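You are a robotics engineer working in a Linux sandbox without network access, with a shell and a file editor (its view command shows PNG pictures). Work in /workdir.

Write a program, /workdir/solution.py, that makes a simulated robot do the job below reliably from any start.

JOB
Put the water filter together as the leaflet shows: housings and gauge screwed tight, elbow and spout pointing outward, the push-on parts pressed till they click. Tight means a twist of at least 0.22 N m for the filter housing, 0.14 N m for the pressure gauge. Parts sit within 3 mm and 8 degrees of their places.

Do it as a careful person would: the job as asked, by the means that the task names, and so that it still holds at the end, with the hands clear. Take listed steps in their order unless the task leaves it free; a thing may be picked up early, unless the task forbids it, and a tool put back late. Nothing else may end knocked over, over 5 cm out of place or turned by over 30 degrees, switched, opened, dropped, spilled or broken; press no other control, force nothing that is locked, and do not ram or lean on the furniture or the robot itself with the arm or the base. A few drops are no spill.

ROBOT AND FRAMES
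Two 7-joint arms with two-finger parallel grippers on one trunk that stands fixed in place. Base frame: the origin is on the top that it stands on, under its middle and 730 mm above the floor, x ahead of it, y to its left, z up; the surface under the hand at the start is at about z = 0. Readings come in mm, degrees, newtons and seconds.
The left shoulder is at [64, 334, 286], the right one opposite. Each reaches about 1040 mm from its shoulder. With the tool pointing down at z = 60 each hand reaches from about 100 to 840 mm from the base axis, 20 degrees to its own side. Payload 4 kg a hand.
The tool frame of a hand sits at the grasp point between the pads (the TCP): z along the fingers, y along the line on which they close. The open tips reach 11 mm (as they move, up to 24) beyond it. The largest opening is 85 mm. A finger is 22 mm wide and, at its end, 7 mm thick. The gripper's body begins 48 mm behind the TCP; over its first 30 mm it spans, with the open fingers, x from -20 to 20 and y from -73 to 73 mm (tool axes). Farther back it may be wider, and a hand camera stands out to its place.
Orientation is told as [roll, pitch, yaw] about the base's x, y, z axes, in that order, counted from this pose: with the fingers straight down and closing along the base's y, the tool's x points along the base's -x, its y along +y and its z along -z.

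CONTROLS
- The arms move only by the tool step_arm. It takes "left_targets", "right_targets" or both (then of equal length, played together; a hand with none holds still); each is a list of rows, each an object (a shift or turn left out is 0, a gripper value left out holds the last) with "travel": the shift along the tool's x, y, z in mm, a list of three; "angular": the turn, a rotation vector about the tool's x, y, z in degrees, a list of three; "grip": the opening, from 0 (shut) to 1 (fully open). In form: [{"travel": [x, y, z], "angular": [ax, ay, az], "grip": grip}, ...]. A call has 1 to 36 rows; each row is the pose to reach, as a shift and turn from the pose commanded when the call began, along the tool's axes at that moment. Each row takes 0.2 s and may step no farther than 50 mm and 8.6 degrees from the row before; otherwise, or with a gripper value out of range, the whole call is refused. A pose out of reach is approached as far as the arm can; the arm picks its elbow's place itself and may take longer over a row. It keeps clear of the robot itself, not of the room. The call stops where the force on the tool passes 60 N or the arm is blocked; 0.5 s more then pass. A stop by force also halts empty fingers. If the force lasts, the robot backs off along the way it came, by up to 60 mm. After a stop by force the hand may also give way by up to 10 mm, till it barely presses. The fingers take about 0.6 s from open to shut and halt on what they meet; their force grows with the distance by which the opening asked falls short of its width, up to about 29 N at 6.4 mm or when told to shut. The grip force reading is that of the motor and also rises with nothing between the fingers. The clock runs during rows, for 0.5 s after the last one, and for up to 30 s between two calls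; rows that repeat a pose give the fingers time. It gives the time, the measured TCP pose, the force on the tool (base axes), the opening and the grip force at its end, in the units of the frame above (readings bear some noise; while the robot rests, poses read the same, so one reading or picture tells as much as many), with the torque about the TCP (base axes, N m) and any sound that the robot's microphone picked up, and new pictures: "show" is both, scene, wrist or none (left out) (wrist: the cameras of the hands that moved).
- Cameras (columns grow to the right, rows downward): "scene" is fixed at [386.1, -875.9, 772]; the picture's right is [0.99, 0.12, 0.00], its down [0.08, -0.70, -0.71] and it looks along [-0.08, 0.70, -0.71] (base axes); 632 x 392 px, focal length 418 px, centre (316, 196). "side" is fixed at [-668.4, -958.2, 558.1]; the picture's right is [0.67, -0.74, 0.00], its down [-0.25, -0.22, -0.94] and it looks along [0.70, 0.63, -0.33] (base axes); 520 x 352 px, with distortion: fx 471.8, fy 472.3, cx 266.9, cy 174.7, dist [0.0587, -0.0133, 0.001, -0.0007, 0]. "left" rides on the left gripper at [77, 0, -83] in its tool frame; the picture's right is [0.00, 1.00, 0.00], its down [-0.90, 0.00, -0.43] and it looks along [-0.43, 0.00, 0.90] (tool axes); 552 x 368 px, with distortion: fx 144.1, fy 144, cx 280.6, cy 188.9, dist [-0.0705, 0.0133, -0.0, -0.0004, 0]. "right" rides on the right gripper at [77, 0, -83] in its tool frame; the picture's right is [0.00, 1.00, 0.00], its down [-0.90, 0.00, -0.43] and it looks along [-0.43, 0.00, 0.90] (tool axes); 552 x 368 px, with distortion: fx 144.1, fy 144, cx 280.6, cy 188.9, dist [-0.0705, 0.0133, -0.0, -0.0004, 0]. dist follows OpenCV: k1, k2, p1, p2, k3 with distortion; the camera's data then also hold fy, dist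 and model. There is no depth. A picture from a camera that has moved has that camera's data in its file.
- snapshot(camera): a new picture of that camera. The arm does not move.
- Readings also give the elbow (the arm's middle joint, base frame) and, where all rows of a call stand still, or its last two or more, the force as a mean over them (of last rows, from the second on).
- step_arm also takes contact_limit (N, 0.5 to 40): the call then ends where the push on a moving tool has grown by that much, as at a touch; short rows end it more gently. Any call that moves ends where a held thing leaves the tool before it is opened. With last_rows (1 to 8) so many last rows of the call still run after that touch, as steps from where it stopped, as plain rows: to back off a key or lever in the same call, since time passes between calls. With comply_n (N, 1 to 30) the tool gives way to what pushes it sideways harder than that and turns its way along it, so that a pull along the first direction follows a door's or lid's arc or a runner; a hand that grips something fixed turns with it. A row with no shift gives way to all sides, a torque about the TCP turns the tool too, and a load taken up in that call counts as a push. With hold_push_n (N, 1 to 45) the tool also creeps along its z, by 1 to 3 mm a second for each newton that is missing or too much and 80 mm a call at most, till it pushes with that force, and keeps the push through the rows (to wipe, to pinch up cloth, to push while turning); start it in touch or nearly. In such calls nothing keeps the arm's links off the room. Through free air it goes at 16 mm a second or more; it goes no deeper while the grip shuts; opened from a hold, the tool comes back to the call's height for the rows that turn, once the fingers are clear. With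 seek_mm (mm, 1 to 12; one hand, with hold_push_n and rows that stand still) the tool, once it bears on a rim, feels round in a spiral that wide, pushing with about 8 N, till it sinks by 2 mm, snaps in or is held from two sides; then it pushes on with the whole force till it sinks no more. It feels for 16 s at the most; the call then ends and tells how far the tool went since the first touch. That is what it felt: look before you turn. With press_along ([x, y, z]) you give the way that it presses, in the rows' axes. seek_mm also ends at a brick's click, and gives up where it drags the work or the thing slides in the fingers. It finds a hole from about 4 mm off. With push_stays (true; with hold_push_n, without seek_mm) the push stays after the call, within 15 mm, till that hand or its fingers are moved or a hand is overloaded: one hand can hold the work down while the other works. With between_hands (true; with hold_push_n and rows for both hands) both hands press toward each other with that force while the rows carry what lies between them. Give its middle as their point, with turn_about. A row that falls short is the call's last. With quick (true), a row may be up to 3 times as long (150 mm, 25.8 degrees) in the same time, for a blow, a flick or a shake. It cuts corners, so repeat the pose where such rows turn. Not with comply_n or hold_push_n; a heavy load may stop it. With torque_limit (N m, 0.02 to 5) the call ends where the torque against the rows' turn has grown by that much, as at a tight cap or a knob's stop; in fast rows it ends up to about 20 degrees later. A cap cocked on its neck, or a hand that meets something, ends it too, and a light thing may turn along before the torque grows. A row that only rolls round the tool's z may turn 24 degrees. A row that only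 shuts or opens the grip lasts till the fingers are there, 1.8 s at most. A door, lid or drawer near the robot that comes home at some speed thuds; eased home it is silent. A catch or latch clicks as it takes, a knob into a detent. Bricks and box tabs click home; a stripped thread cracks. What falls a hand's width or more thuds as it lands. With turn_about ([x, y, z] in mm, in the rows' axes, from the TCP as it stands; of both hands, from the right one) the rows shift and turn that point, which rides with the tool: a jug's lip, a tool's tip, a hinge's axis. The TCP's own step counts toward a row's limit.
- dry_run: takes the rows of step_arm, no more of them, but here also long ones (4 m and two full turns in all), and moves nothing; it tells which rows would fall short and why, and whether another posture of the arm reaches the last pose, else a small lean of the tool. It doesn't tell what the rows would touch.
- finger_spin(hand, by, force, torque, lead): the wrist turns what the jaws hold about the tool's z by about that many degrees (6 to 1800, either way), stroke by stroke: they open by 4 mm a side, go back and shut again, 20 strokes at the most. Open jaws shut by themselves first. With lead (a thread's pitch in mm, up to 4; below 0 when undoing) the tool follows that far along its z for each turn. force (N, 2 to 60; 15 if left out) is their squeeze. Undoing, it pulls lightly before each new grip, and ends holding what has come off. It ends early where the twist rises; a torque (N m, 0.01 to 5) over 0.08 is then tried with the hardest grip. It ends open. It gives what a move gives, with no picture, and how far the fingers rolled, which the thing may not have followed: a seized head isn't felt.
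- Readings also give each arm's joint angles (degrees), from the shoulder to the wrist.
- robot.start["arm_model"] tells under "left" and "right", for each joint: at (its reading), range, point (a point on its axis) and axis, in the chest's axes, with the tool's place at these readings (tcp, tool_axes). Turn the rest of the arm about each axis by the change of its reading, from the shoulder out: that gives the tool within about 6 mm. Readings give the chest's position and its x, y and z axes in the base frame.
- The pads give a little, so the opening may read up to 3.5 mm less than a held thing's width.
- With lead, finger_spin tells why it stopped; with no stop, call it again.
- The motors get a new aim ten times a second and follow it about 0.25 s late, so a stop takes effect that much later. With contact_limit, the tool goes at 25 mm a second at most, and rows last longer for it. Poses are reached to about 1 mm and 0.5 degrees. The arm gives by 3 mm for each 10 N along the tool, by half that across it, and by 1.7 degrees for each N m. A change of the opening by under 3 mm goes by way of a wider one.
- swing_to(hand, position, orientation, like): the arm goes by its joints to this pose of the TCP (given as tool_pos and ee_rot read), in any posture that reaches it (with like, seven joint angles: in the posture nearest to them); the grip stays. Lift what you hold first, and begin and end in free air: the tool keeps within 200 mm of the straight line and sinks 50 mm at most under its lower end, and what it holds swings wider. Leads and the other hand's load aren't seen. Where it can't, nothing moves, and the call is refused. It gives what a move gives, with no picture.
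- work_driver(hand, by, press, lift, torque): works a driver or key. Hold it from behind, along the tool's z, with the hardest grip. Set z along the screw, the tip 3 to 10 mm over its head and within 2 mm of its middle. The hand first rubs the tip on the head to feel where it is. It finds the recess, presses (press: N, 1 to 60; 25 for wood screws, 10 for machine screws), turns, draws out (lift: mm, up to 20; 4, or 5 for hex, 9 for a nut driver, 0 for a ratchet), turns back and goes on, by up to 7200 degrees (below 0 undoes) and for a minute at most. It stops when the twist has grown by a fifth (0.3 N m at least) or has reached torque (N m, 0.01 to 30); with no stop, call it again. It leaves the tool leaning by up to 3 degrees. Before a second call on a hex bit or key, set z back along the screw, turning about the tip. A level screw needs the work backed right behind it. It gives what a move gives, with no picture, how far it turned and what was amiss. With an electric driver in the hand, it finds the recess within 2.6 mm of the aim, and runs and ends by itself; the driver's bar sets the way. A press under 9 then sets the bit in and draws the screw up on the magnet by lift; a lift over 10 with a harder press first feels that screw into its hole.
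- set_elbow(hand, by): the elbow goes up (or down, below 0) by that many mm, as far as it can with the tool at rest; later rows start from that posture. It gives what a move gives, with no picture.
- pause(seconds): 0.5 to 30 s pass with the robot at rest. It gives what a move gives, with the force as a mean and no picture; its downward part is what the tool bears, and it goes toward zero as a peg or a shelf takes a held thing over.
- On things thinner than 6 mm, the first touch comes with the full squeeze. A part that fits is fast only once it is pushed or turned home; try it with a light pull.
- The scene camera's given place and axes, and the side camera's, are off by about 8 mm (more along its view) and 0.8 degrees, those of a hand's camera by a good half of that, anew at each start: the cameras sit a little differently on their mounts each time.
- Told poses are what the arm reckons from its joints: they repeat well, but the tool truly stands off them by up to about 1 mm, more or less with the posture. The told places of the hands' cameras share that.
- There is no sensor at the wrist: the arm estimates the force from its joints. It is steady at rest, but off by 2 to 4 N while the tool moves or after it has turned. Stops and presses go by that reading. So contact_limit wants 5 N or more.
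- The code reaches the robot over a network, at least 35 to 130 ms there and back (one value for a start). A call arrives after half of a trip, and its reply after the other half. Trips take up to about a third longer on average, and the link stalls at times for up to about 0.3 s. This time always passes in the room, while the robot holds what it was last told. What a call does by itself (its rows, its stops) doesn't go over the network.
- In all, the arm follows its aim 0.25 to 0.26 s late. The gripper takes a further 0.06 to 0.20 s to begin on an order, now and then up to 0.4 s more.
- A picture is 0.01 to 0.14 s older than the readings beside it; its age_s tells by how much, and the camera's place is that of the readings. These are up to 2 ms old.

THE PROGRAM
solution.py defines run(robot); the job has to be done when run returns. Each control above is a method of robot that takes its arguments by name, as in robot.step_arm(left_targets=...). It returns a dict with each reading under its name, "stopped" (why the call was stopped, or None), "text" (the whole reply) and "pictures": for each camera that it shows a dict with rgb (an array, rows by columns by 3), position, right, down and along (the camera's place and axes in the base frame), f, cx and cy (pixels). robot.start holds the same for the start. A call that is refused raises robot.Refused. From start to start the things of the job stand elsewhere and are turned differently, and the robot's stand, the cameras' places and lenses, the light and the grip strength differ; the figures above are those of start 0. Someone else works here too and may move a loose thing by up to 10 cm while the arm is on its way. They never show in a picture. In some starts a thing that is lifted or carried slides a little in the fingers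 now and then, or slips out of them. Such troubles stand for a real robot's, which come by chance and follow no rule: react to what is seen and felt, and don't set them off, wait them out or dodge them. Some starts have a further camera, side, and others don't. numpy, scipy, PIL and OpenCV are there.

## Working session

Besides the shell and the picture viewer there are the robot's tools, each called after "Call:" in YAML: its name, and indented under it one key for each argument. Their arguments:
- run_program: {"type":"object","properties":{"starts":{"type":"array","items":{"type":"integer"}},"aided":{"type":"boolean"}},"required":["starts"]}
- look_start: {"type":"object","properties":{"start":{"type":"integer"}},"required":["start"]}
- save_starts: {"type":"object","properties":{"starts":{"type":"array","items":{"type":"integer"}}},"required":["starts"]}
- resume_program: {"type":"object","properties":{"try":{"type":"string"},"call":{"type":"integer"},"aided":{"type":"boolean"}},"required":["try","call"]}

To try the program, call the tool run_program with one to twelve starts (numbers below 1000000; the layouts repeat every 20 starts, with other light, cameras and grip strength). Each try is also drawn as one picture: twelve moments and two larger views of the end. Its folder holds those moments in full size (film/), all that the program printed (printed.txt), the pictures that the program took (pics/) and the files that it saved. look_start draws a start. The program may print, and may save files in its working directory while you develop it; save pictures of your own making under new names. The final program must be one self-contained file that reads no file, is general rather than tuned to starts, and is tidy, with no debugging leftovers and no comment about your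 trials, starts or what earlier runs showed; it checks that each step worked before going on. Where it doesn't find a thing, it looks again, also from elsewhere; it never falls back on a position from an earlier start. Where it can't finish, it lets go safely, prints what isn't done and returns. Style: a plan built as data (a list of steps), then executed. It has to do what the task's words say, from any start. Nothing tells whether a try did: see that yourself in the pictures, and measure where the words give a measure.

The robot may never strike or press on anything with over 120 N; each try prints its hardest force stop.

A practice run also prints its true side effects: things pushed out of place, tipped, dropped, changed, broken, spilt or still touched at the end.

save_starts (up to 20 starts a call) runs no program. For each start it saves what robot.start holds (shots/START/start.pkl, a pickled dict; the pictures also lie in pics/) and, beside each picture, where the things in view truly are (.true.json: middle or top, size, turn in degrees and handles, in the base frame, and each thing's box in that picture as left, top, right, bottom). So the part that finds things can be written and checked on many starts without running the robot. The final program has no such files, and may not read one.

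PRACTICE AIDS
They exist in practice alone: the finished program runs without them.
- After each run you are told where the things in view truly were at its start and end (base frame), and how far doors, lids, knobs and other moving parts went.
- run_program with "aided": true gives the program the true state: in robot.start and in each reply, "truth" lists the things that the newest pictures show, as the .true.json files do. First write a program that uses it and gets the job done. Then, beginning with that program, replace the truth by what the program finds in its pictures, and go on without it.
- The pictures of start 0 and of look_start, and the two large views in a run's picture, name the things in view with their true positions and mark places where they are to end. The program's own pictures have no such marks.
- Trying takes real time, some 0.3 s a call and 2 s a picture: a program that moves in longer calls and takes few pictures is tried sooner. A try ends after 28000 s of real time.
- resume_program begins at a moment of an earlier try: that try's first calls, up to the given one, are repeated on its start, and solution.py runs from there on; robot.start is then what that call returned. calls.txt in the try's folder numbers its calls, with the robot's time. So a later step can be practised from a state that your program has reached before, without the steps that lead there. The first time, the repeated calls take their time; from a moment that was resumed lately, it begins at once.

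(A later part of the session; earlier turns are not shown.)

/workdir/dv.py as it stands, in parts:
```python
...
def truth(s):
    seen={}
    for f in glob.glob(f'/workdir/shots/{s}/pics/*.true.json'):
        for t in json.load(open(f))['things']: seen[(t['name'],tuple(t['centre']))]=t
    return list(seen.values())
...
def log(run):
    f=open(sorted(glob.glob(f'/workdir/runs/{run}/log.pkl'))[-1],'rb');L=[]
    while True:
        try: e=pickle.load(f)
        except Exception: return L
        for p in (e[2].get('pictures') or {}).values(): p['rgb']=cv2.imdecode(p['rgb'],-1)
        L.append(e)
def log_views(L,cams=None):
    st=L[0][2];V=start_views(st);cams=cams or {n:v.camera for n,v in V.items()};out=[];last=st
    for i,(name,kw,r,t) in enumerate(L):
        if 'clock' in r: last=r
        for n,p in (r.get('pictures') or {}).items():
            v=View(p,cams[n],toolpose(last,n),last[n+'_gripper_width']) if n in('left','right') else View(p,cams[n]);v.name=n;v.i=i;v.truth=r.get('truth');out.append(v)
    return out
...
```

```bash
cd /workdir; cat src/30_vision.py src/40_table.py src/45_finding.py
```

```text
# ---------------------------------------------------------------- pictures

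OPPONENT = np.array([[0.33, 0.34, 0.33], [1, -1, 0], [0.5, 0.5, -1]], np.float32)


class Camera:
    """What is learnt about one camera: its place on its mount and its colour cast."""

    def __init__(self, picture, holder=np.eye(4)):
        told = shift(*picture["position"])
        axes = np.array([picture["right"], picture["down"], picture["along"]]).T
        told[:3, :3] = Rotation.from_matrix(axes).as_matrix()
        self.mount = inverse(holder) @ told
        self.white = self.wood = None


class View:
    """One picture.  For a hand's camera, holder is the tool's pose and width its opening."""

    def __init__(self, picture, camera, holder=np.eye(4), width=None):
        self.camera, self.holder = camera, holder
        self.rgb = np.asarray(picture["rgb"])
        self.image = self.rgb.astype(np.float32) @ OPPONENT.T
        self.focal = np.array([picture["f"], picture.get("fy", picture["f"])])
        self.centre = np.array([picture["cx"], picture["cy"]])
        self.distortion = np.array(picture.get("dist", np.zeros(5)), float)
        self.size = np.array(self.rgb.shape[1::-1])
        self.open = self.open_pixels(width)
        self.memory = {}

    @property
    def pose(self):
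        return self.holder @ self.camera.mount

    def pixels(self, local):
        """Pixels of points given in the camera's frame; those behind it land outside."""
        xy = np.clip(local[..., :2] / np.maximum(local[..., 2:], 1e-3), -4, 4)
        x, y = xy[..., 0], xy[..., 1]
        k1, k2, p1, p2, k3 = self.distortion
        r = x * x + y * y
        gain = 1 + r * (k1 + r * (k2 + r * k3))
        gain = np.where(r > 2, np.maximum(gain, 0.8), gain)
        bent = np.stack([x * gain + 2 * p1 * x * y + p2 * (r + 2 * x * x),
                         y * gain + p1 * (r + 2 * y * y) + 2 * p2 * x * y], -1)
        return bent * self.focal + self.centre

    def project(self, points):
        return self.pixels(carry(inverse(self.pose), points))

    def rays(self, pixels):
        """Unit rays through pixels, in the camera's frame."""
        lens = np.array([[self.focal[0], 0, self.centre[0]], [0, self.focal[1], self.centre[1]], [0, 0, 1]])
        flat = cv2.undistortPoints(np.asarray(pixels, float).reshape(-1, 1, 2), lens, self.distortion)
        return unit(np.c_[flat[:, 0], np.ones(len(flat))])

    def open_pixels(self, width):
        """1 where the camera's own gripper is not in the way."""
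        if width is None:
            return np.ones(self.rgb.shape[:2], np.float32)
        grid = lattice(np.arange(0.5, self.size[0], 2), np.arange(0.5, self.size[1], 2))
        mount = self.camera.mount
        covered = hidden(gripper_blocks(width), mount[:3, 3], carry(mount, 400 * self.rays(grid)))
        covered = ndimage.binary_dilation(covered.reshape(grid.shape[:2]).T)
        return cv2.resize(1 - covered.astype(np.float32), tuple(map(int, self.size)))

    def shows(self, pixels, border=3):
        inside = ((pixels > border) & (pixels < self.size - 1 - border)).all(-1)
        return inside & (sample(self.open, pixels) > 0.9)

    def tones(self):
        """Per pixel, as logarithms: brightness, red over green, green over blue."""
        r, g, b = np.log(cv2.GaussianBlur(self.rgb.astype(np.float32), (0, 0), 0.5) + 12).transpose(2, 0, 1)
        return np.dstack([(r + g) / 2, r - g, g - b])


def sample(image, pixels, how=cv2.INTER_LINEAR):
    grid = np.clip(pixels, -99, 9999).astype(np.float32)
    if grid.ndim == 2:
        return cv2.remap(image, grid[None], None, how)[0]
    return cv2.remap(image, grid, None, how)


# ---------------------------------------------------------------- fitting models to edges

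def find_edges(view, local, tangents, reach):
    """For model points in the camera's frame: the nearest strong edge across each, its normal and weight."""
    at = view.pixels(local)
    along = unit(view.pixels(local + 0.2 * tangents) - at)
    normal = np.c_[-along[:, 1], along[:, 0]]
    steps = np.arange(-reach - 1, reach + 1.01, 0.25)
    lines = at[:, None] + steps[:, None] * normal[:, None]
    profile = sum(w * sample(view.image, lines + k * along[:, None], cv2.INTER_CUBIC)
                  for k, w in ((-1, 0.25), (0, 0.5), (1, 0.25)))
    slope = np.linalg.norm(profile[:, 6:] - profile[:, :-6], axis=2) / 1.5
    before, here, after, steps = slope[:, :-2], slope[:, 1:-1], slope[:, 2:], steps[4:-4]
    peak = (here >= before) & (here > after) & (here > 4)
    best = np.arange(len(at)), np.argmax(peak * np.sqrt(here) * np.exp(-(steps / reach) ** 2), 1)
    fine = (before[best] - after[best]) / (before[best] - 2 * here[best] + after[best] - 1e-6)
    offset = steps[best[1]] + 0.125 * np.clip(fine, -2, 2)
    return at + offset[:, None] * normal, normal, peak[best] * np.minimum(here[best] / 20, 1)


def visible_outline(view, shapes, in_camera, others):
    """The edge points that a view can show; others are (shapes, pose) that may stand in the way."""
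    points, tangents = outline(shapes, inverse(in_camera)[:3, 3])
    seen = view.shows(view.pixels(carry(in_camera, points)))
    in_room = carry(view.pose @ in_camera, points)
    for other, pose in others:
        seen &= ~hidden(other, view.pose[:3, 3], in_room, pose)
    return points[seen], tangents[seen]


def align(views, shapes, placed, spread, reaches, others=(), start=None):
    """Finds the numbers p for which the model, at placed(p, view) in each camera's frame, lies on edges.

    spread tells how far each number may be from 0.  Returns p and the share of the outline that edges bear out.
    """
    spread = np.asarray(spread, float)
    free = np.flatnonzero(spread)
    p = np.zeros(len(spread)) if start is None else np.array(start, float)
    for reach in reaches:
        errors, slopes, weights = [], [], []
        for view in views:
            now = placed(p, view)
            points, tangents = visible_outline(view, shapes, now, others)
            if len(points) < 5:
                continue
            found, normal, weight = find_edges(view, carry(now, points), tangents @ now[:3, :3].T, reach)
            poses = [now] + [placed(p + 0.02 * np.eye(len(p))[i], view) for i in free]
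            off = ((view.pixels(np.array([carry(pose, points) for pose in poses])) - found) * normal).sum(2)
            errors.append(off[0])
            slopes.append((off[1:] - off[0]).T / 0.02)
            weights.append(weight)
        if not errors:
            return p, 0.0
        errors, slopes, weights = np.concatenate(errors), np.vstack(slopes), np.concatenate(weights)
        step, prior = np.zeros(len(free)), spread[free] ** -2
        for k in range(10):
            w = 0.3 * weights / (max(0.4, 0.5 * reach * 0.7 ** k) ** 2 + (errors + slopes @ step) ** 2)
            step = -np.linalg.solve(slopes.T @ (slopes * w[:, None]) + np.diag(prior),
                                    slopes.T @ (w * errors) + prior * p[free])
        p[free] += step
    return p, float(np.mean(np.sqrt(weights) * np.exp(-((errors + slopes @ step) / 0.9) ** 2)))


def fit(views, shapes, pose, spread, reaches=(4, 3, 2, 2), others=()):
    """Refines a pose; spread holds the play along and about the model's own axes."""
    p, support = align(views, shapes, lambda p, view: inverse(view.pose) @ pose @ nudge(p), spread, reaches, others)
    return pose @ nudge(p), support


def base_pattern(yaw, cell):
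    """The base from above, in the tones of View.tones with white at 0."""
    span = np.arange(-168, 169, cell)
    x, y, _ = np.moveaxis(carry(turn(z=-yaw), lattice(span, span, [0])[:, :, 0]), 2, 0)
    pattern = np.full(x.shape + (3,), (-0.4, 0.25, 0.45), np.float32)
    pattern[(abs(x) < 140) & (abs(y) < 75)] = 0
    spots = [(s, 24, (-0.5, -0.04, -0.04)) for s in STATIONS]
    spots += [(INLET, 12, (-0.8, 0, 0)), (FLOW, 12, (-0.6, 0, 0))]
    spots += [(PRESSURE, 12, (-0.6, 0.25, 0.8)), (OUTLET, 12, (-0.6, 0.25, 0.8))]
    for (u, v), radius, tone in spots:
        pattern[np.hypot(x - u, y - v) < radius] = tone
    for u, tone in ((0, (-0.9, 0, 0)), (85, (-0.5, -0.4, 0.3))):
        pattern[(abs(x - u) < 25) & (abs(y + 7) < 6)] = tone
    used = (abs(x) < 152) & (abs(y) < 87)
    return cv2.GaussianBlur(pattern, (0, 0), 1), used.astype(np.float32)


def spot_base(view, near=None, cell=5):
    """The pose at which a view shows the base, and how well its edges bear that out."""
    if near is None:
        spans, yaws = (np.arange(-250, 1050, cell), np.arange(-1150, 1150, cell)), range(0, 360, 6)
    else:
        spans, yaws = near[:2, 3:] + np.arange(-240, 241, cell), heading(near) + np.arange(-4, 5, 2)
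    grid = lattice(*spans, [PLATE + 3])[:, :, 0]
    pixels = view.project(grid)
    shown = view.shows(pixels)
    if not shown.any():
        return near, 0
    above = cv2.GaussianBlur(sample(view.tones(), pixels), (0, 0), 1)
    above[~shown] = np.median(above[shown], 0)
    gain = np.float32([1, 2, 1.5])
    above = (above - above.mean((0, 1))) * gain
    guesses, fits = [], []
    for yaw in yaws:
        pattern, used = base_pattern(yaw, cell)
        pattern = (pattern - pattern[used > 0].mean(0)) * used[..., None] * gain
        match = sum(cv2.filter2D(above[..., k], -1, pattern[..., k]) for k in range(3))
        power = cv2.filter2D((above ** 2).sum(2), -1, used)
        power -= (cv2.filter2D(above, -1, used) ** 2).sum(2) / used.sum()
        match /= np.sqrt(np.maximum(power, 0) + 0.03 * used.sum())
        at = np.unravel_index(match.argmax(), match.shape)
        guesses.append((match[at], *grid[at][:2], yaw))
    for _, x, y, yaw in sorted(guesses)[-4:]:
        pose, support = fit([view], BASE, shift(x, y) @ turn(z=yaw), (15, 15, 8, 1, 1, 5), (5, 4, 3, 2, 2))
        in_camera = inverse(view.pose) @ pose
        whole = len(outline(BASE, inverse(in_camera)[:3, 3])[0])
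        fits.append((pose, support * np.sqrt(len(visible_outline(view, BASE, in_camera, ())[0]) / whole)))
    return max(fits, key=lambda found: found[1])


def find_base(views):
    """The base's pose in the view that shows it best, or None."""
    pose, support = max(map(spot_base, views), key=lambda found: found[1])
    return upright(pose) if support > 0.36 else None


def calibrate(camera, views, base):
    """Corrects a camera's mount from its views of the base; returns the base's pose and the edges' support."""
    def placed(p, view):
        return inverse(view.pose @ nudge(p[:6])) @ base @ nudge(p[6:])

    def misfit(p):
        corners = lattice((-140, 140), (-75, 75), [PLATE])
        gaps = [carry(placed(p, view), corners) - carry(inverse(view.pose) @ pose, corners)
                for view, pose, support in spotted if support > 0.36]
        return np.r_[np.ravel(gaps), p / np.maximum(spread, 0.01)]

    spread = (6, 6, 6, 0.6, 0.6, 0.6, 20, 20, 0, 0, 0, 5)
    spotted = [(view, *spot_base(view, base)) for view in views]
    p, support = align(views, BASE, placed, spread, (4, 3, 2, 2), start=optimize.least_squares(misfit, np.zeros(12)).x)
    camera.mount = camera.mount @ nudge(p[:6])
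    return base @ nudge(p[6:]), support


# ---------------------------------------------------------------- the table

def learn_colours(views, base):
    """Takes a camera's white from the base's plate and its wood colour from the table around it."""
    def tones_at(points):
        seen = [(view, view.project(carry(base, points))) for view in views]
        return np.vstack([sample(view.tones(), pixels)[view.shows(pixels)] for view, pixels in seen])

    camera = views[0].camera
    plate = tones_at(lattice(range(-125, 126, 5), range(-60, 61, 5), [PLATE]).reshape(-1, 3))
    around = lattice(range(-260, 261, 8), range(-200, 201, 8), [0]).reshape(-1, 3)
    camera.white = np.median(plate[plate[:, 0] >= np.percentile(plate[:, 0], 40)], 0)
    camera.wood = np.median(tones_at(around[(abs(around[:, :2]) > (160, 95)).any(1)]), 0) - camera.white


def bare_wood(view):
    """1 where a picture shows the table's wood."""
    colour, wood = (view.tones() - view.camera.white)[..., 1:], view.camera.wood[1:]
    along, across = colour @ wood / (wood @ wood), colour @ (-wood[1], wood[0]) / (wood @ wood)
    return cv2.medianBlur(((along > 0.5) & (along < 1.7) & (abs(across) < 0.25)).astype(np.float32), 5)


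class Table:
    """A map of the table that tells for each cell how high a thing on it may be."""
    CELL, UNKNOWN = 10, 200

    def __init__(self):
        self.grid = lattice(range(-350, 1050, self.CELL), range(-1300, 1300, self.CELL), [0])[:, :, 0]
        self.heights = np.full(self.grid.shape[:2], self.UNKNOWN, np.float32)

    def at(self, layer, points):
        """The values of a map layer under points."""
        cells = np.round((points[..., :2] - self.grid[0, 0, :2]) / self.CELL).astype(int)
        cells = np.clip(cells, 0, np.array(layer.shape) - 1)
        return layer[cells[..., 0], cells[..., 1]]

    def distance(self, point):
        return np.linalg.norm(self.grid[..., :2] - point[:2], axis=2)

    def clearance(self, shapes):
        return clearance(shapes, self.grid.reshape(-1, 3)).reshape(self.heights.shape)

    def sight(self, view, height, steepness):
        """1 where a view shows the cells from well above, fading to 0 at that slope of its rays."""
        points = self.grid + height * UP
        ray = view.pose[:3, 3] - points
        slope = np.hypot(ray[..., 0], ray[..., 1]) / np.maximum(ray[..., 2], 1)
        return view.shows(view.project(points)) * np.clip(2 * (steepness - slope), 0, 1)

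    def take_in(self, view):
        """The air is free wherever the wood shows through it."""
        wood = bare_wood(view)
        for height in range(0, self.UNKNOWN, 25):
            free = (sample(wood, view.project(self.grid + height * UP)) > 0.9) & (self.sight(view, height, 2) > 0)
            self.heights[free] = np.minimum(self.heights[free], height)

    def margin(self):
        """How far each cell lies inside the open table; small things on it don't count."""
        patches, _ = ndimage.label(ndimage.binary_opening(self.heights == 0, np.ones((3, 3))))
        top = patches == 1 + np.bincount(patches.ravel(), minlength=2)[1:].argmax()
        top = ndimage.binary_fill_holes(ndimage.binary_closing(top, iterations=3))
        return ndimage.distance_transform_edt(top) * self.CELL


# ---------------------------------------------------------------- finding parts

# Ranges of a pixel's tones: its brightness beside that of the wood around, red over green, green over blue.
COLOURS = {"white": ((0.16, 9), (-0.06, 0.06), (-0.06, 0.08)),
           "grey": ((-0.25, 0.18), (-0.08, 0.03), (-0.1, 0.04)),
           "chrome": ((-9, 9), (-0.06, 0.07), (-0.08, 0.11)),
           "cream": ((-0.25, 9), (0, 0.11), (0, 0.17)),
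           "black": ((-9, -0.5), (-0.06, 0.15), (-0.1, 0.22)),
           "blue": ((-9, 0.1), (-9, -0.04), (-9, -0.15)),
           "green": ((-9, 0.1), (-9, -0.15), (0.12, 9)),
           "red": ((-9, 9), (0.38, 9), (-0.1, 0.25)),
           "yellow": ((-0.1, 9), (0, 0.28), (0.48, 9)),
           "brass": ((-9, 9), (0.08, 0.45), (0.52, 9))}


def per_view(function):
    """Keeps what a function has worked out from a view."""
    def remembered(view, *details):
        if (function, details) not in view.memory:
            view.memory[function, details] = function(view, *details)
        return view.memory[function, details]
    return remembered


@per_view
def shades(view):
    tones = (view.tones() - view.camera.white).astype(np.float32)
    wood = bare_wood(view) * view.open + 1e-4
    tones[..., 0] -= cv2.GaussianBlur(wood * tones[..., 0], (0, 0), 20) / cv2.GaussianBlur(wood, (0, 0), 20)
    return tones


@per_view
def colour_map(view, colour):
    """How well each pixel matches a colour, from 0 to 1; "cord" is any thin dark line."""
    tones = shades(view)
    if colour == "cord":
        return np.clip(5 * cv2.morphologyEx(tones[..., 0], cv2.MORPH_BLACKHAT, np.ones((9, 9))) - 0.4, 0, 1)
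    low, high = np.float32(COLOURS[colour]).T
    return np.clip(1 + (np.minimum(tones - low, high - tones) / np.float32([0.12, 0.04, 0.07])).min(2), 0, 1)


@per_view
def candidates(view, kind, level, cell=2.5):
    """Places at which one view shows something like the face of a part that stands on that level."""
    colour, inner, outer, height = kind.face
    eye = view.pose[:3, 3]
    reach = 1.5 * (eye[2] - level - height)
    if reach < 50:
        return []
    grid = lattice(*(eye[:2, None] + np.arange(-reach, reach, cell)), [level + height])[:, :, 0]
    pixels = view.project(grid)
    above = sample(colour_map(view, colour) * view.open, pixels)
    radius = np.linalg.norm(lattice(*[np.arange(-40, 41, cell)] * 2), axis=2)
    face, around = (radius >= inner) & (radius <= outer), abs(radius - outer - 7) < 3
    score = cv2.filter2D(above, -1, face / face.sum() - around / around.sum())
    peaks = (score > 0.4) & (score == ndimage.maximum_filter(score, 11))
    return list(grid[peaks] - height * UP)


def likeness(view, kind, places, others):
    """For each place: how well its colours match a part's, and how good the view of it is."""
    def share(colour, offsets):
        points = places[:, None] + offsets
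        pixels = view.project(points)
        shown = view.shows(pixels)
        for shapes, pose in others:
            shown &= ~hidden(shapes, eye, points.reshape(-1, 3), pose).reshape(shown.shape)
        return (sample(colour_map(view, colour), pixels) * shown).sum(1) / np.maximum(shown.sum(1), 1), shown.mean(1)

    colour, inner, outer, height = kind.face
    eye, ring = view.pose[:3, 3], circle(12)[0]
    face, shown = share(colour, ring * (inner + (outer - inner) * np.tile([[0.35], [0.65]], (6, 1))) + height * UP)
    around, _ = share(colour, ring * (outer + 6) + height * UP)
    ray = eye - places - height * UP
    steep = np.clip(2 * (1.6 - np.hypot(ray[:, 0], ray[:, 1]) / np.maximum(ray[:, 2], 1)), 0, 1)
    return np.maximum(face - 0.7 * around, 0), shown ** 2 * steep * np.minimum(320 / np.linalg.norm(ray, axis=1), 1)


def flank_match(views, kind, place):
    """How well the side of a part at that place has the colour of its kind."""
    matches, weights = [0], [0.2]
    for view in views:
        ray = view.pose[:3, 3] - place - 50 * UP
        pixels = view.project(place + kind.radius * unit(ray * (1, 1, 0)) + np.outer((30, 45, 60), UP))
        matches.append(sample(colour_map(view, kind.flank), pixels).mean())
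        weights.append(view.shows(pixels).all() * np.clip(4 * (np.hypot(*ray[:2]) - 35) / ray[2], 0, 1))
    return np.average(matches, weights=weights)


def arm_match(views, kind, pose):
    """How well a part's arm, at this pose, stands out by its colour."""
    if not kind.arm:
        return 0
    colour, near, far, height = kind.arm
    points = carry(pose, lattice(np.linspace(near, far, 8), (-11, 0, 11), [height]))[:, :, 0]
    return np.mean([sample(colour_map(view, colour) * view.open, view.project(points)) @ (-0.3, 1, -0.3)
                    for view in views])


def fit_standing(views, kind, pose, others=()):
    """Fits an upright part near a pose, trying its headings."""
    if kind.period:
        turned = [pose @ turn(z=yaw) for yaw in range(0, kind.period, 5 if kind.arm else 10)]
        turned.sort(key=lambda guess: -arm_match(views, kind, guess))
        tries = [fit(views, kind.shapes, guess, (3, 3, 0, 0, 0, 4), (3, 2), others) for guess in turned[:9]]
        pose = max(tries, key=lambda found: found[1] + 0.3 * arm_match(views, kind, found[0]))[0]
    return fit(views, kind.shapes, pose, (4, 4, 0, 0, 0, 6 * bool(kind.period)), (3, 2, 2), others)


def sightings(views, kind, level, allowed, others):
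    """Parts of a kind that the views agree on, as (belief, pose); allowed tells where they can be."""
    places = np.array([place for view in views for place in candidates(view, kind, level)]).reshape(-1, 3)
    places = places[allowed(places)]
    if not len(places):
        return []
    match, weight = np.array([likeness(view, kind, places, others) for view in views]).transpose(1, 2, 0)
    agreed = (match * weight).sum(1) / (weight.sum(1) + 0.5)
    found = []
    while agreed.max() > 0.3 and len(found) < 8:
        best = agreed.argmax()
        clear = [views[i] for i in np.argsort(-weight[best] * match[best])[:5] if weight[best, i] > 0]
        pose, support = fit_standing(clear, kind, shift(*places[best]), others)
        belief = agreed[best] * support * (flank_match(clear, kind, pose[:3, 3]) if kind.flank else 1)
        found.append((belief, pose))
        agreed[np.linalg.norm(places - places[best], axis=1) < 20] = 0
    return found
```

```bash
cd /workdir; cat build.sh devhook.py b_full.py dv.py calls.py; ls runs/022_start53 runs/022_start53/film
```

```text
#!/bin/bash
# ./build.sh final | ./build.sh [state.pkl] [extra.py]
cd /workdir; cat src/*.py > core.py
if [ "$1" = final ]; then cp core.py solution.py; else (cat core.py devhook.py; echo "RESUME='${1:+/workdir/$1}'"; cat b_full.py $2) > solution.py; fi
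python3 -m py_compile solution.py; python3 -m pyflakes core.py 2>/dev/null
import pickle as _pk, time as _tm
class Proxy:
    def __init__(s,robot):
        s._r=robot; s.start=robot.start; s.Refused=robot.Refused; s._f=open('log.pkl','wb'); s._t=_tm.time(); s._put('start',{},robot.start); s.last=robot.start; s.n=0
    def _put(s,name,kw,r):
        r=dict(r)
        if r.get('pictures'): r['pictures']={k:dict(p,rgb=cv2.imencode('.png',np.asarray(p['rgb']))[1]) for k,p in r['pictures'].items()}
        _pk.dump((name,kw,r,_tm.time()-s._t),s._f); s._f.flush()
    def __getattr__(s,name):
        def f(**kw):
            s.n+=1
            try: r=getattr(s._r,name)(**kw)
            except s.Refused as e:
                print('REFUSED',name,e,kw); s._put(name,kw,dict(refused=str(e))); raise
            s._put(name,kw,r)
            if 'clock' in r: s.last=r
            if name=='swing_to':
                dq=np.array(r[kw['hand']+'_joint angles'])-kw['like']
                if r['stopped'] or abs(dq).max()>25: print('  swing',r['stopped'],dq.round())
            return r
        return f
import copy as _cp, os as _os, traceback as _tb
np.set_printoptions(suppress=True,precision=1,linewidth=200)
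_T=open('trace.txt','w');_R=[None];_N=[0]
def _say(*a): print(f'[{_R[0].n}|{_R[0].last["clock"]:.0f}]',*a,file=_T,flush=True)
def _six(M): return np.r_[M[:3,3],rotation_vector(M)]
def _p(M): return np.r_[M[:3,3],heading(M)]
def _wrap(owner,name,after=None,before=None):
    f=getattr(owner,name) if owner else globals()[name]
    def g(*a,**k):
        b=before(*a,**k) if before else None
        r=f(*a,**k)
        if after: after(r,b,*a,**k)
        return r
    if owner: setattr(owner,name,g)
    else: globals()[name]=g
_A=[];_Lk=[]
_wrap(None,'align',lambda r,b,*a,**k:_A.append(r))
_wrap(None,'likeness',lambda r,b,*a,**k:_Lk.append(r[0][0]))
_wrap(None,'choose',lambda r,b,bench,step:_say('CHOOSE',PLAN.index(step),step.kind.name,_p(r[0].pose),r[1].hand.side,'lean',r[1].lean,'tw',r[1].twist,'yaw',round(r[2]),'via',None if r[3] is None else _p(r[3])))
_wrap(Bench,'follow',lambda r,b,s,part,view:_say(' follow',r,_p(part.pose)-b,'sup %.2f like %.2f'%(_A[-1][1],_Lk[-1])),lambda s,part,view:_p(part.pose))
_wrap(Bench,'follow_base',lambda r,b,s,*a:_say(' base',r,_p(s.base)-b,'sup %.2f'%_A[-1][1]),lambda s,*a:_p(s.base))
_wrap(Bench,'find_again',None,lambda s,parts,*a:_say(' LOST',[(p.kind.name,_p(p.pose)) for p in parts],'sup %.2f like %.2f'%(_A[-1][1],_Lk[-1])))
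_wrap(Bench,'search',lambda r,b,s,views,*a:_say('SEARCH',len(views),'missing',[k.name for k in s.missing()],[(p.kind.name,_p(p.pose).round().astype(int).tolist()) for p in s.loose if p not in b]),lambda s,*a:list(s.loose))
_wrap(None,'measure_load',lambda r,b,hand,*a:_say(' load',_six(inverse(b)@hand.held.pose),'sup %.2f %.2f'%(_A[-2][1],_A[-1][1]),_A[-1][0]),lambda hand,*a:hand.held.pose)
_wrap(Hand,'press',lambda r,b,s,f,**k:_say(' press',f,'seek' if k else '',b,'->',s.load()[:3,3] if s.held else s.pose[:3,3],r.get('heard') or '',(r['stopped'] or '')[30:70]),lambda s,*a,**k:s.load()[:3,3] if s.held else s.pose[:3,3])
_wrap(None,'stroke',lambda r,b,hand,axis,angle,*a,**k:k and _say(' stroke',angle,round(r[0]),r[1],'F',_R[0].last[hand.side+'_force'],'T',_R[0].last[hand.side+'_ft_torque'][2],_R[0].last.get('heard') or ''))
_wrap(None,'check_seated',lambda r,b,*a:_say(' seated',_A[-1][0],'sup %.2f'%_A[-1][1],a[1].sounds))
_wrap(None,'peck',lambda r,b,hand,aim:_say(' peck',(_R[0].n-b[0])//3,'caught %.1f'%b[1],'found',(hand.pose-aim)[:2,3],hand.sounds),lambda hand,aim:(_R[0].n,hand.load()[2,3]))
_wrap(None,'put_on',lambda r,b,hand,*a:_say(' on',hand.load()[:3,3],hand.sounds))
_wrap(None,'press_till_click',lambda r,b,hand,*a:_say(' click',_R[0].n-b,hand.sounds),lambda *a:_R[0].n)
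_wrap(None,'back_off',None,lambda bench:[bench.robot.snapshot(camera=c) for c in ('left','right','scene')])
_wrap(Trouble,'__init__',None,lambda s,*a:_say('TROUBLE',*a))
class _Pk(_pk.Pickler):
    def persistent_id(s,o):
        if isinstance(o,Proxy): return ('robot',)
        if isinstance(o,Kind) and o in KINDS: return ('kind',KINDS.index(o))
        if isinstance(o,Step): return ('step',PLAN.index(o))
        if isinstance(o,type) and globals().get(o.__name__) is o and o.__name__!='Counter': return ('cls',o.__name__)
class _Up(_pk.Unpickler):
    def persistent_load(s,p): return _R[0] if p[0]=='robot' else KINDS[p[1]] if p[0]=='kind' else PLAN[p[1]] if p[0]=='step' else globals()[p[1]]
def _save(bench,step):
    _say('STEP',PLAN.index(step),step.kind.name,'real',round(_tm.time()-_R[0]._t))
    with open(f'state_{_R[0].n}.pkl','wb') as f: _Pk(f,2).dump(bench.__dict__)
_wrap(None,'carry_out',None,_save)
_run=run
def run(robot):
    global PLAN
    _R[0]=robot=Proxy(robot)
    if RESUME:
        st=_pk.load(open(_os.path.dirname(RESUME)+'/log.pkl','rb'))[2]
        if 'arm_model' not in st: st=_pk.load(open('/workdir/shots/0/start.pkl','rb'))
        robot.start={**st,**{k:v for k,v in robot.pause(seconds=0.5).items() if k!='pictures'}}
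        def set_up(s):
            s.__dict__.update(_Up(open(RESUME,'rb')).load())
            for h in s.hands: h.sounds=[];h.note(robot.start)
        Bench.set_up=set_up
    try: _run(robot)
    except Exception: print(_tb.format_exc()[-900:])
    print('real',round(_tm.time()-robot._t))
import pickle,json,glob,time,sys
from core import *
from sheet import sheet
np.set_printoptions(suppress=True,linewidth=200,precision=2)
def start(s): return pickle.load(open(f'/workdir/shots/{s}/start.pkl','rb'))
def toolpose(d,h):
    T=shift(*d[h+'_tool_pos']);T[:3,:3]=Rotation.from_euler('xyz',d[h+'_ee_rot'],degrees=True).as_matrix();return T@FINGERS_DOWN
def start_views(d):
    V={}
    for n,p in d['pictures'].items():
        if n in('left','right'): T=toolpose(d,n);V[n]=View(p,Camera(p,T),T,d[n+'_gripper_width'])
        else: V[n]=View(p,Camera(p))
    return V
def truth(s):
    seen={}
    for f in glob.glob(f'/workdir/shots/{s}/pics/*.true.json'):
        for t in json.load(open(f))['things']: seen[(t['name'],tuple(t['centre']))]=t
    return list(seen.values())
def draw(v,sh,T,k=3,crop=None,im=None,col=(255,0,255)):
    if im is None: im=cv2.resize(v.rgb,None,fx=k,fy=k,interpolation=cv2.INTER_CUBIC)
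    C=inverse(v.pose)@T;P,_=outline(sh,inverse(C)[:3,3]);uv0=v.pixels(carry(C,P));uv=(uv0+.5)*k-.5
    for p in np.clip(uv[v.shows(uv0)],-99,9999): cv2.circle(im,(int(round(p[0])),int(round(p[1]))),1 if k>1 else 0,col,-1)
    if crop:
        c=(uv.min(0)+uv.max(0))/2;im=cv2.getRectSubPix(im,(crop,crop),(float(round(c[0])),float(round(c[1]))))
    return im
def log(run):
    f=open(sorted(glob.glob(f'/workdir/runs/{run}/log.pkl'))[-1],'rb');L=[]
    while True:
        try: e=pickle.load(f)
        except Exception: return L
        for p in (e[2].get('pictures') or {}).values(): p['rgb']=cv2.imdecode(p['rgb'],-1)
        L.append(e)
def log_views(L,cams=None):
    st=L[0][2];V=start_views(st);cams=cams or {n:v.camera for n,v in V.items()};out=[];last=st
    for i,(name,kw,r,t) in enumerate(L):
        if 'clock' in r: last=r
        for n,p in (r.get('pictures') or {}).items():
            v=View(p,cams[n],toolpose(last,n),last[n+'_gripper_width']) if n in('left','right') else View(p,cams[n]);v.name=n;v.i=i;v.truth=r.get('truth');out.append(v)
    return out
def data():
    D=pickle.load(open('/workdir/tmp/data.pkl','rb'))
    for d in D.values():
        for v in d['views']: v.image=None;v.memory={}
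    return D
def wake(d):
    for v in d['views']: v.image=v.rgb.astype(np.float32)@OPPONENT.T
import core as _core, re
class _Up(pickle.Unpickler):
    def persistent_load(s,p): return None if p[0]=='robot' else KINDS[p[1]] if p[0]=='kind' else PLAN[p[1]] if p[0]=='step' else getattr(_core,p[1])
def state(run,n=None):
    fs=sorted(glob.glob(f'/workdir/runs/{run}/state_*.pkl'),key=lambda f:int(f.split('_')[-1][:-4]))
    if n is not None: fs=[f for f in fs if int(f.split('_')[-1][:-4])<=n][-1:]
    b=Bench.__new__(Bench);b.__dict__.update(_Up(open(fs[0],'rb')).load());return b
def view_at(L,i,b):
    j=i
    while 'clock' not in L[j][2] or 'left_tool_pos' not in L[j][2]: j-=1
    last=L[j][2];n=L[i][1]['camera'];h=[h for h in b.hands if h.side==n][0]
    v=View(L[i][2]['pictures'][n],h.camera,toolpose(last,n),last[n+'_gripper_width']);v.name=n;v.i=i;return v
def trace(run):
    return [(int(m[1]),m[2]) for m in (re.match(r'\[(\d+)\|\d+\] +(.*)',l) for l in open(f'/workdir/runs/{run}/trace.txt')) if m]
def rect(v,centre,size=60,px=400,up=(0,0,1)):
    """undistorted view aimed at centre; returns image, projector"""
    e=v.pose[:3,3];z=unit(centre-e);x=unit(np.cross(v.pose[:3,1],z));y=np.cross(z,x);d=np.linalg.norm(centre-e)
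    g=(np.arange(px)-px/2)*size/px
    P=centre+g[None,:,None]*x+g[:,None,None]*y
    im=sample(v.rgb,v.project(P),cv2.INTER_CUBIC)
    def pr(Q):
        r=Q-e;return np.c_[r@x,r@y]/(r@z)[:,None]*d*px/size+px/2
    return im,pr
def over(v,shapes,T,centre,size=70,px=400,col=(255,0,255),gamma=1,both=False):
    im,pr=rect(v,centre,size,px)
    if gamma!=1: im=(255*(im/255.)**gamma).astype(np.uint8)
    im0=im.copy()
    P,_=outline(shapes,carry(inverse(T),v.pose[:3,3]))
    for p in pr(carry(T,P)): cv2.circle(im,(int(round(p[0])),int(round(p[1]))),1,col,-1)
    return (im0,im) if both else im
from dv import *
L=log(sys.argv[1])
for a in sys.argv[2:]:
  a,b=map(int,a.split('-'))
  for i in range(a,min(b+1,len(L))):
    n,kw,r,t=L[i]
    if n=='snapshot': print(i,'snap',kw['camera']);continue
    if 'refused' in r: print(i,n,r);continue
    h='left' if 'left_targets' in kw or kw.get('hand')=='left' else 'right'
    print(i,h[0],n[:5],' '.join(f'{k[:4]}={v}' for k,v in kw.items() if k in('contact_limit','hold_push_n','seek_mm','torque_limit','comply_n')),r.get(h+'_tool_pos'),r.get(h+'_ee_rot'),'F',r.get(h+'_force'),'T',r.get(h+'_ft_torque')[2],'w',r.get(h+'_gripper_width'),r.get('heard') or '',(r.get('stopped') or '')[11:80])
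runs/022_start53:
calls.txt
film
film.png
log.pkl
pics
printed.txt
solution.py
trace.txt

runs/022_start53/film:
00_0s.png
01_23s.png
02_37s.png
03_43s.png
04_60s.png
05_89s.png
06_102s.png
07_116s.png
08_135s.png
09_146s.png
10_168s.png
11_187s.png
```

```bash
cd /workdir; python3 calls.py 022_start53 0-50 | cut -c1-170; cat runs/022_start53/printed.txt | head -30
```

```text
0 r start  [376.0, -17.6, 257.0] [0.0, 0.0, 0.1] F [0.0, 0.0, 0.0] T 0.0 w 85.3  
1 l swing  [203.7, 534.1, 480.0] [0.0, 0.2, -124.9] F [-0.9, -1.0, 4.4] T 0.05 w 85.3  
2 r swing  [280.0, 159.6, 194.7] [0.1, -0.2, -4.2] F [0.1, 0.1, 0.3] T 0.05 w 85.3  
3 snap right
4 r swing  [419.9, 80.3, 195.1] [0.0, 0.0, -131.3] F [-1.6, 5.1, -0.3] T 0.25 w 85.3  
5 snap right
6 r swing  [280.3, 160.2, 195.0] [-0.1, 0.1, 136.0] F [-1.9, 2.8, -1.1] T 0.23 w 85.3  
7 snap right
8 r swing  [294.5, -218.2, 304.8] [-0.3, 0.0, 132.1] F [-1.0, 2.5, 0.1] T 0.31 w 85.3  
9 r swing  [311.7, -396.5, 400.3] [-0.1, 0.0, 128.5] F [-1.3, 4.4, -1.3] T 0.23 w 85.3  
10 r swing  [203.2, -535.3, 480.2] [-0.2, 0.2, 125.1] F [-1.1, 4.2, -3.1] T 0.33 w 85.3  
11 l swing  [311.7, 395.4, 352.3] [-0.2, 0.0, -110.3] F [-1.7, -0.7, 3.9] T 0.06 w 85.3  
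12 l swing  [370.0, 179.8, 195.0] [0.1, 0.1, -96.2] F [-0.5, 0.8, 5.4] T 0.06 w 85.3  
13 snap left
14 l swing  [280.0, 49.7, 194.8] [0.0, 0.0, 128.0] F [-0.1, -0.1, 5.2] T -0.09 w 85.3  
15 snap left
16 l swing  [370.0, 180.6, 195.2] [0.1, 0.0, 44.1] F [-0.2, 0.7, 1.8] T -0.06 w 85.3  
17 snap left
18 l swing  [450.1, -190.3, 239.9] [0.0, -0.2, -160.0] F [1.0, 1.3, 2.9] T 0.02 w 85.3  
19 snap left
20 l swing  [306.5, 247.3, 255.2] [0.3, -0.1, -160.6] F [-0.8, 0.3, 3.8] T 0.05 w 85.3  
21 l swing  [310.1, 400.6, 254.3] [0.0, 0.2, -161.1] F [-0.5, -1.5, 4.9] T 0.07 w 85.3  
22 l swing  [209.5, 510.1, 240.5] [0.1, 0.2, -161.6] F [-1.3, -2.0, 4.8] T 0.03 w 85.3  
23 snap left
24 l swing  [318.9, 355.7, 255.3] [0.0, -0.2, 179.0] F [-1.9, 1.7, 3.7] T -0.06 w 85.3  
25 l swing  [261.8, 166.3, 255.3] [0.1, 0.0, 159.5] F [-0.1, 0.0, 5.7] T -0.12 w 85.3  
26 l swing  [110.0, -140.1, 240.0] [0.1, 0.0, 140.0] F [-0.9, -0.3, 3.8] T 0.11 w 85.3  
27 snap left
28 l swing  [341.7, -47.4, 255.1] [0.0, -0.1, 110.8] F [-2.3, -0.3, 3.5] T 0.03 w 85.3  
29 l swing  [660.6, 80.0, 240.6] [0.0, -0.1, 81.6] F [-2.1, -1.0, 2.2] T 0.09 w 85.3  
30 snap left
31 l swing  [569.9, 480.1, 240.0] [0.1, 0.1, 146.3] F [0.4, -3.2, 4.7] T -0.04 w 85.3  
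32 snap left
33 l swing  [293.8, 212.4, 255.4] [-0.4, 0.2, 120.4] F [7.0, -2.4, 4.8] T -0.33 w 85.3  
34 l swing  [139.4, 110.5, 240.2] [-0.3, -0.1, 95.3] F [-0.4, -1.6, 3.6] T 0.01 w 85.3  
35 snap left
36 l swing  [250.0, -290.7, 240.4] [-0.2, -0.1, 168.6] F [-0.6, 0.4, 5.7] T 0.04 w 85.3  
37 snap left
38 l swing  [599.7, -29.6, 239.8] [-0.1, -0.2, 59.3] F [-1.2, -1.3, 1.5] T 0.04 w 85.3  
39 snap left
40 l swing  [421.6, 339.0, 254.9] [0.0, 0.3, 119.9] F [1.3, -0.2, 3.7] T -0.12 w 85.3  
41 l swing  [330.3, 530.1, 240.1] [0.1, -0.1, -179.6] F [-0.2, -0.9, 4.8] T 0.04 w 85.3  
42 snap left
43 l swing  [639.7, 249.8, 240.1] [0.2, -0.1, 111.6] F [-0.6, -1.2, 4.0] T -0.04 w 85.3  
44 snap left
45 l swing  [284.2, 413.2, 246.0] [-1.2, 0.4, -169.9] F [7.8, 3.8, 16.3] T -0.62 w 86.8  
46 l swing  [203.1, 535.0, 480.0] [0.2, -0.2, -125.0] F [0.2, -0.2, 4.1] T 0.18 w 85.3  
Stopped: the left hand did not get where it was sent
real 333
```

View /workdir/runs/022_start53/film.png

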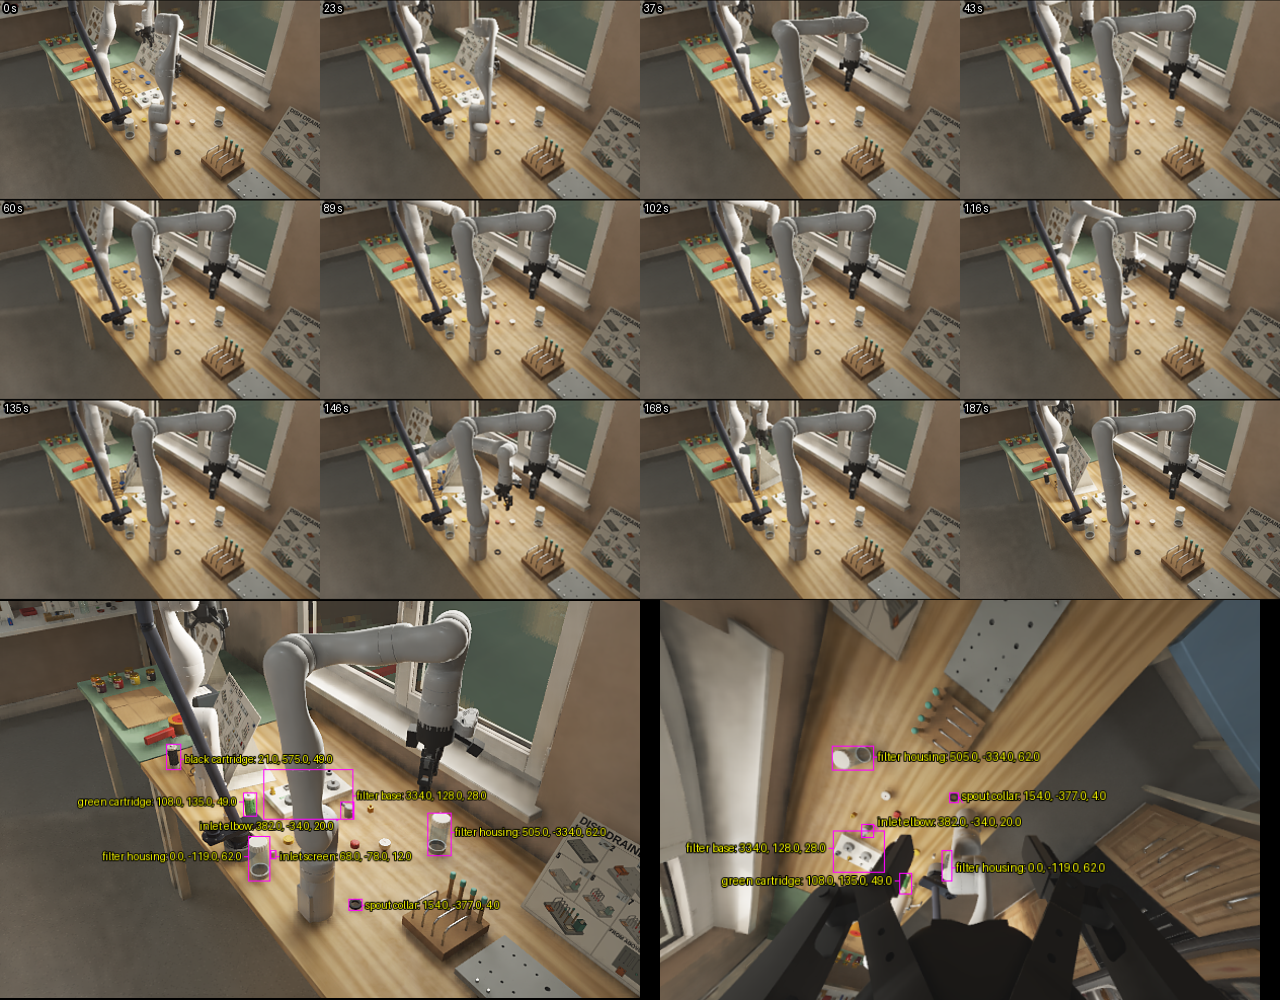

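```bash
cd /workdir; cat > t.py <<'E'
from dv import *
L=log('022_start53')
V=log_views(L)
ims=[v.rgb for v in V if v.i in (0,30,32,35) and v.name in('left',)]
ims+= [cv2.resize(v.rgb,(552,368)) for v in V if v.i==0 and v.name in('scene','side')]
while len(ims)<6: ims.append(ims[0]*0)
cv2.imwrite('tmp/a.png',np.vstack([np.hstack(ims[:3]),np.hstack(ims[3:6])])[...,::-1])
for t in truth(13): print(t['name'],t['centre'],t.get('size'))
E
python3 t.py; cat sheet.py
```

```text
filter base [334.0, 128.0, 28.0] [280.0, 150.0, 55.0]
sealing ring [212.0, 446.0, 19.0] [56.0, 56.0, 4.0]
white cartridge [340.0, 429.0, 49.0] [36.0, 36.0, 98.0]
centering cap [397.0, 308.0, 8.0] [43.0, 43.0, 15.0]
sealing ring [212.0, 366.0, 19.0] [56.0, 56.0, 4.0]
black cartridge [105.0, 568.0, 49.0] [36.0, 36.0, 98.0]
centering cap [406.0, 416.0, 8.0] [43.0, 43.0, 15.0]
sealing ring [212.0, 286.0, 19.0] [56.0, 56.0, 4.0]
green cartridge [108.0, 135.0, 49.0] [36.0, 36.0, 98.0]
centering cap [336.0, 548.0, 8.0] [43.0, 43.0, 15.0]
inlet screen [68.0, -78.0, 12.0] [14.0, 14.0, 24.0]
spout collar [154.0, -377.0, 4.0] [36.0, 36.0, 8.0]
filter housing [228.0, -46.0, 62.0] [56.0, 56.0, 124.0]
filter housing [505.0, -334.0, 62.0] [56.0, 56.0, 124.0]
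filter housing [0.0, -119.0, 62.0] [56.0, 56.0, 124.0]
inlet elbow [382.0, -34.0, 20.0] [50.0, 31.0, 40.0]
import sys,pickle,numpy as np
from PIL import Image
def load(f):
    if f.endswith('.pkl'): return Image.fromarray(pickle.load(open(f,'rb'))['pic']['rgb'])
    return Image.open(f).convert('RGB')
def sheet(ims,cols,out,scale=1):
    ims=[i if isinstance(i,Image.Image) else Image.fromarray(i) for i in ims]
    ims=[i.resize((int(i.width*scale),int(i.height*scale)),Image.BICUBIC) for i in ims]
    w=max(i.width for i in ims);h=max(i.height for i in ims)
    W=Image.new('RGB',(w*cols,h*((len(ims)+cols-1)//cols)))
    for k,i in enumerate(ims): W.paste(i,(w*(k%cols),h*(k//cols)))
    W.save(out)
if __name__=='__main__':
    sheet([load(f) for f in sys.argv[3:]],int(sys.argv[1]),'/workdir/tmp/s.png',float(sys.argv[2]))
```

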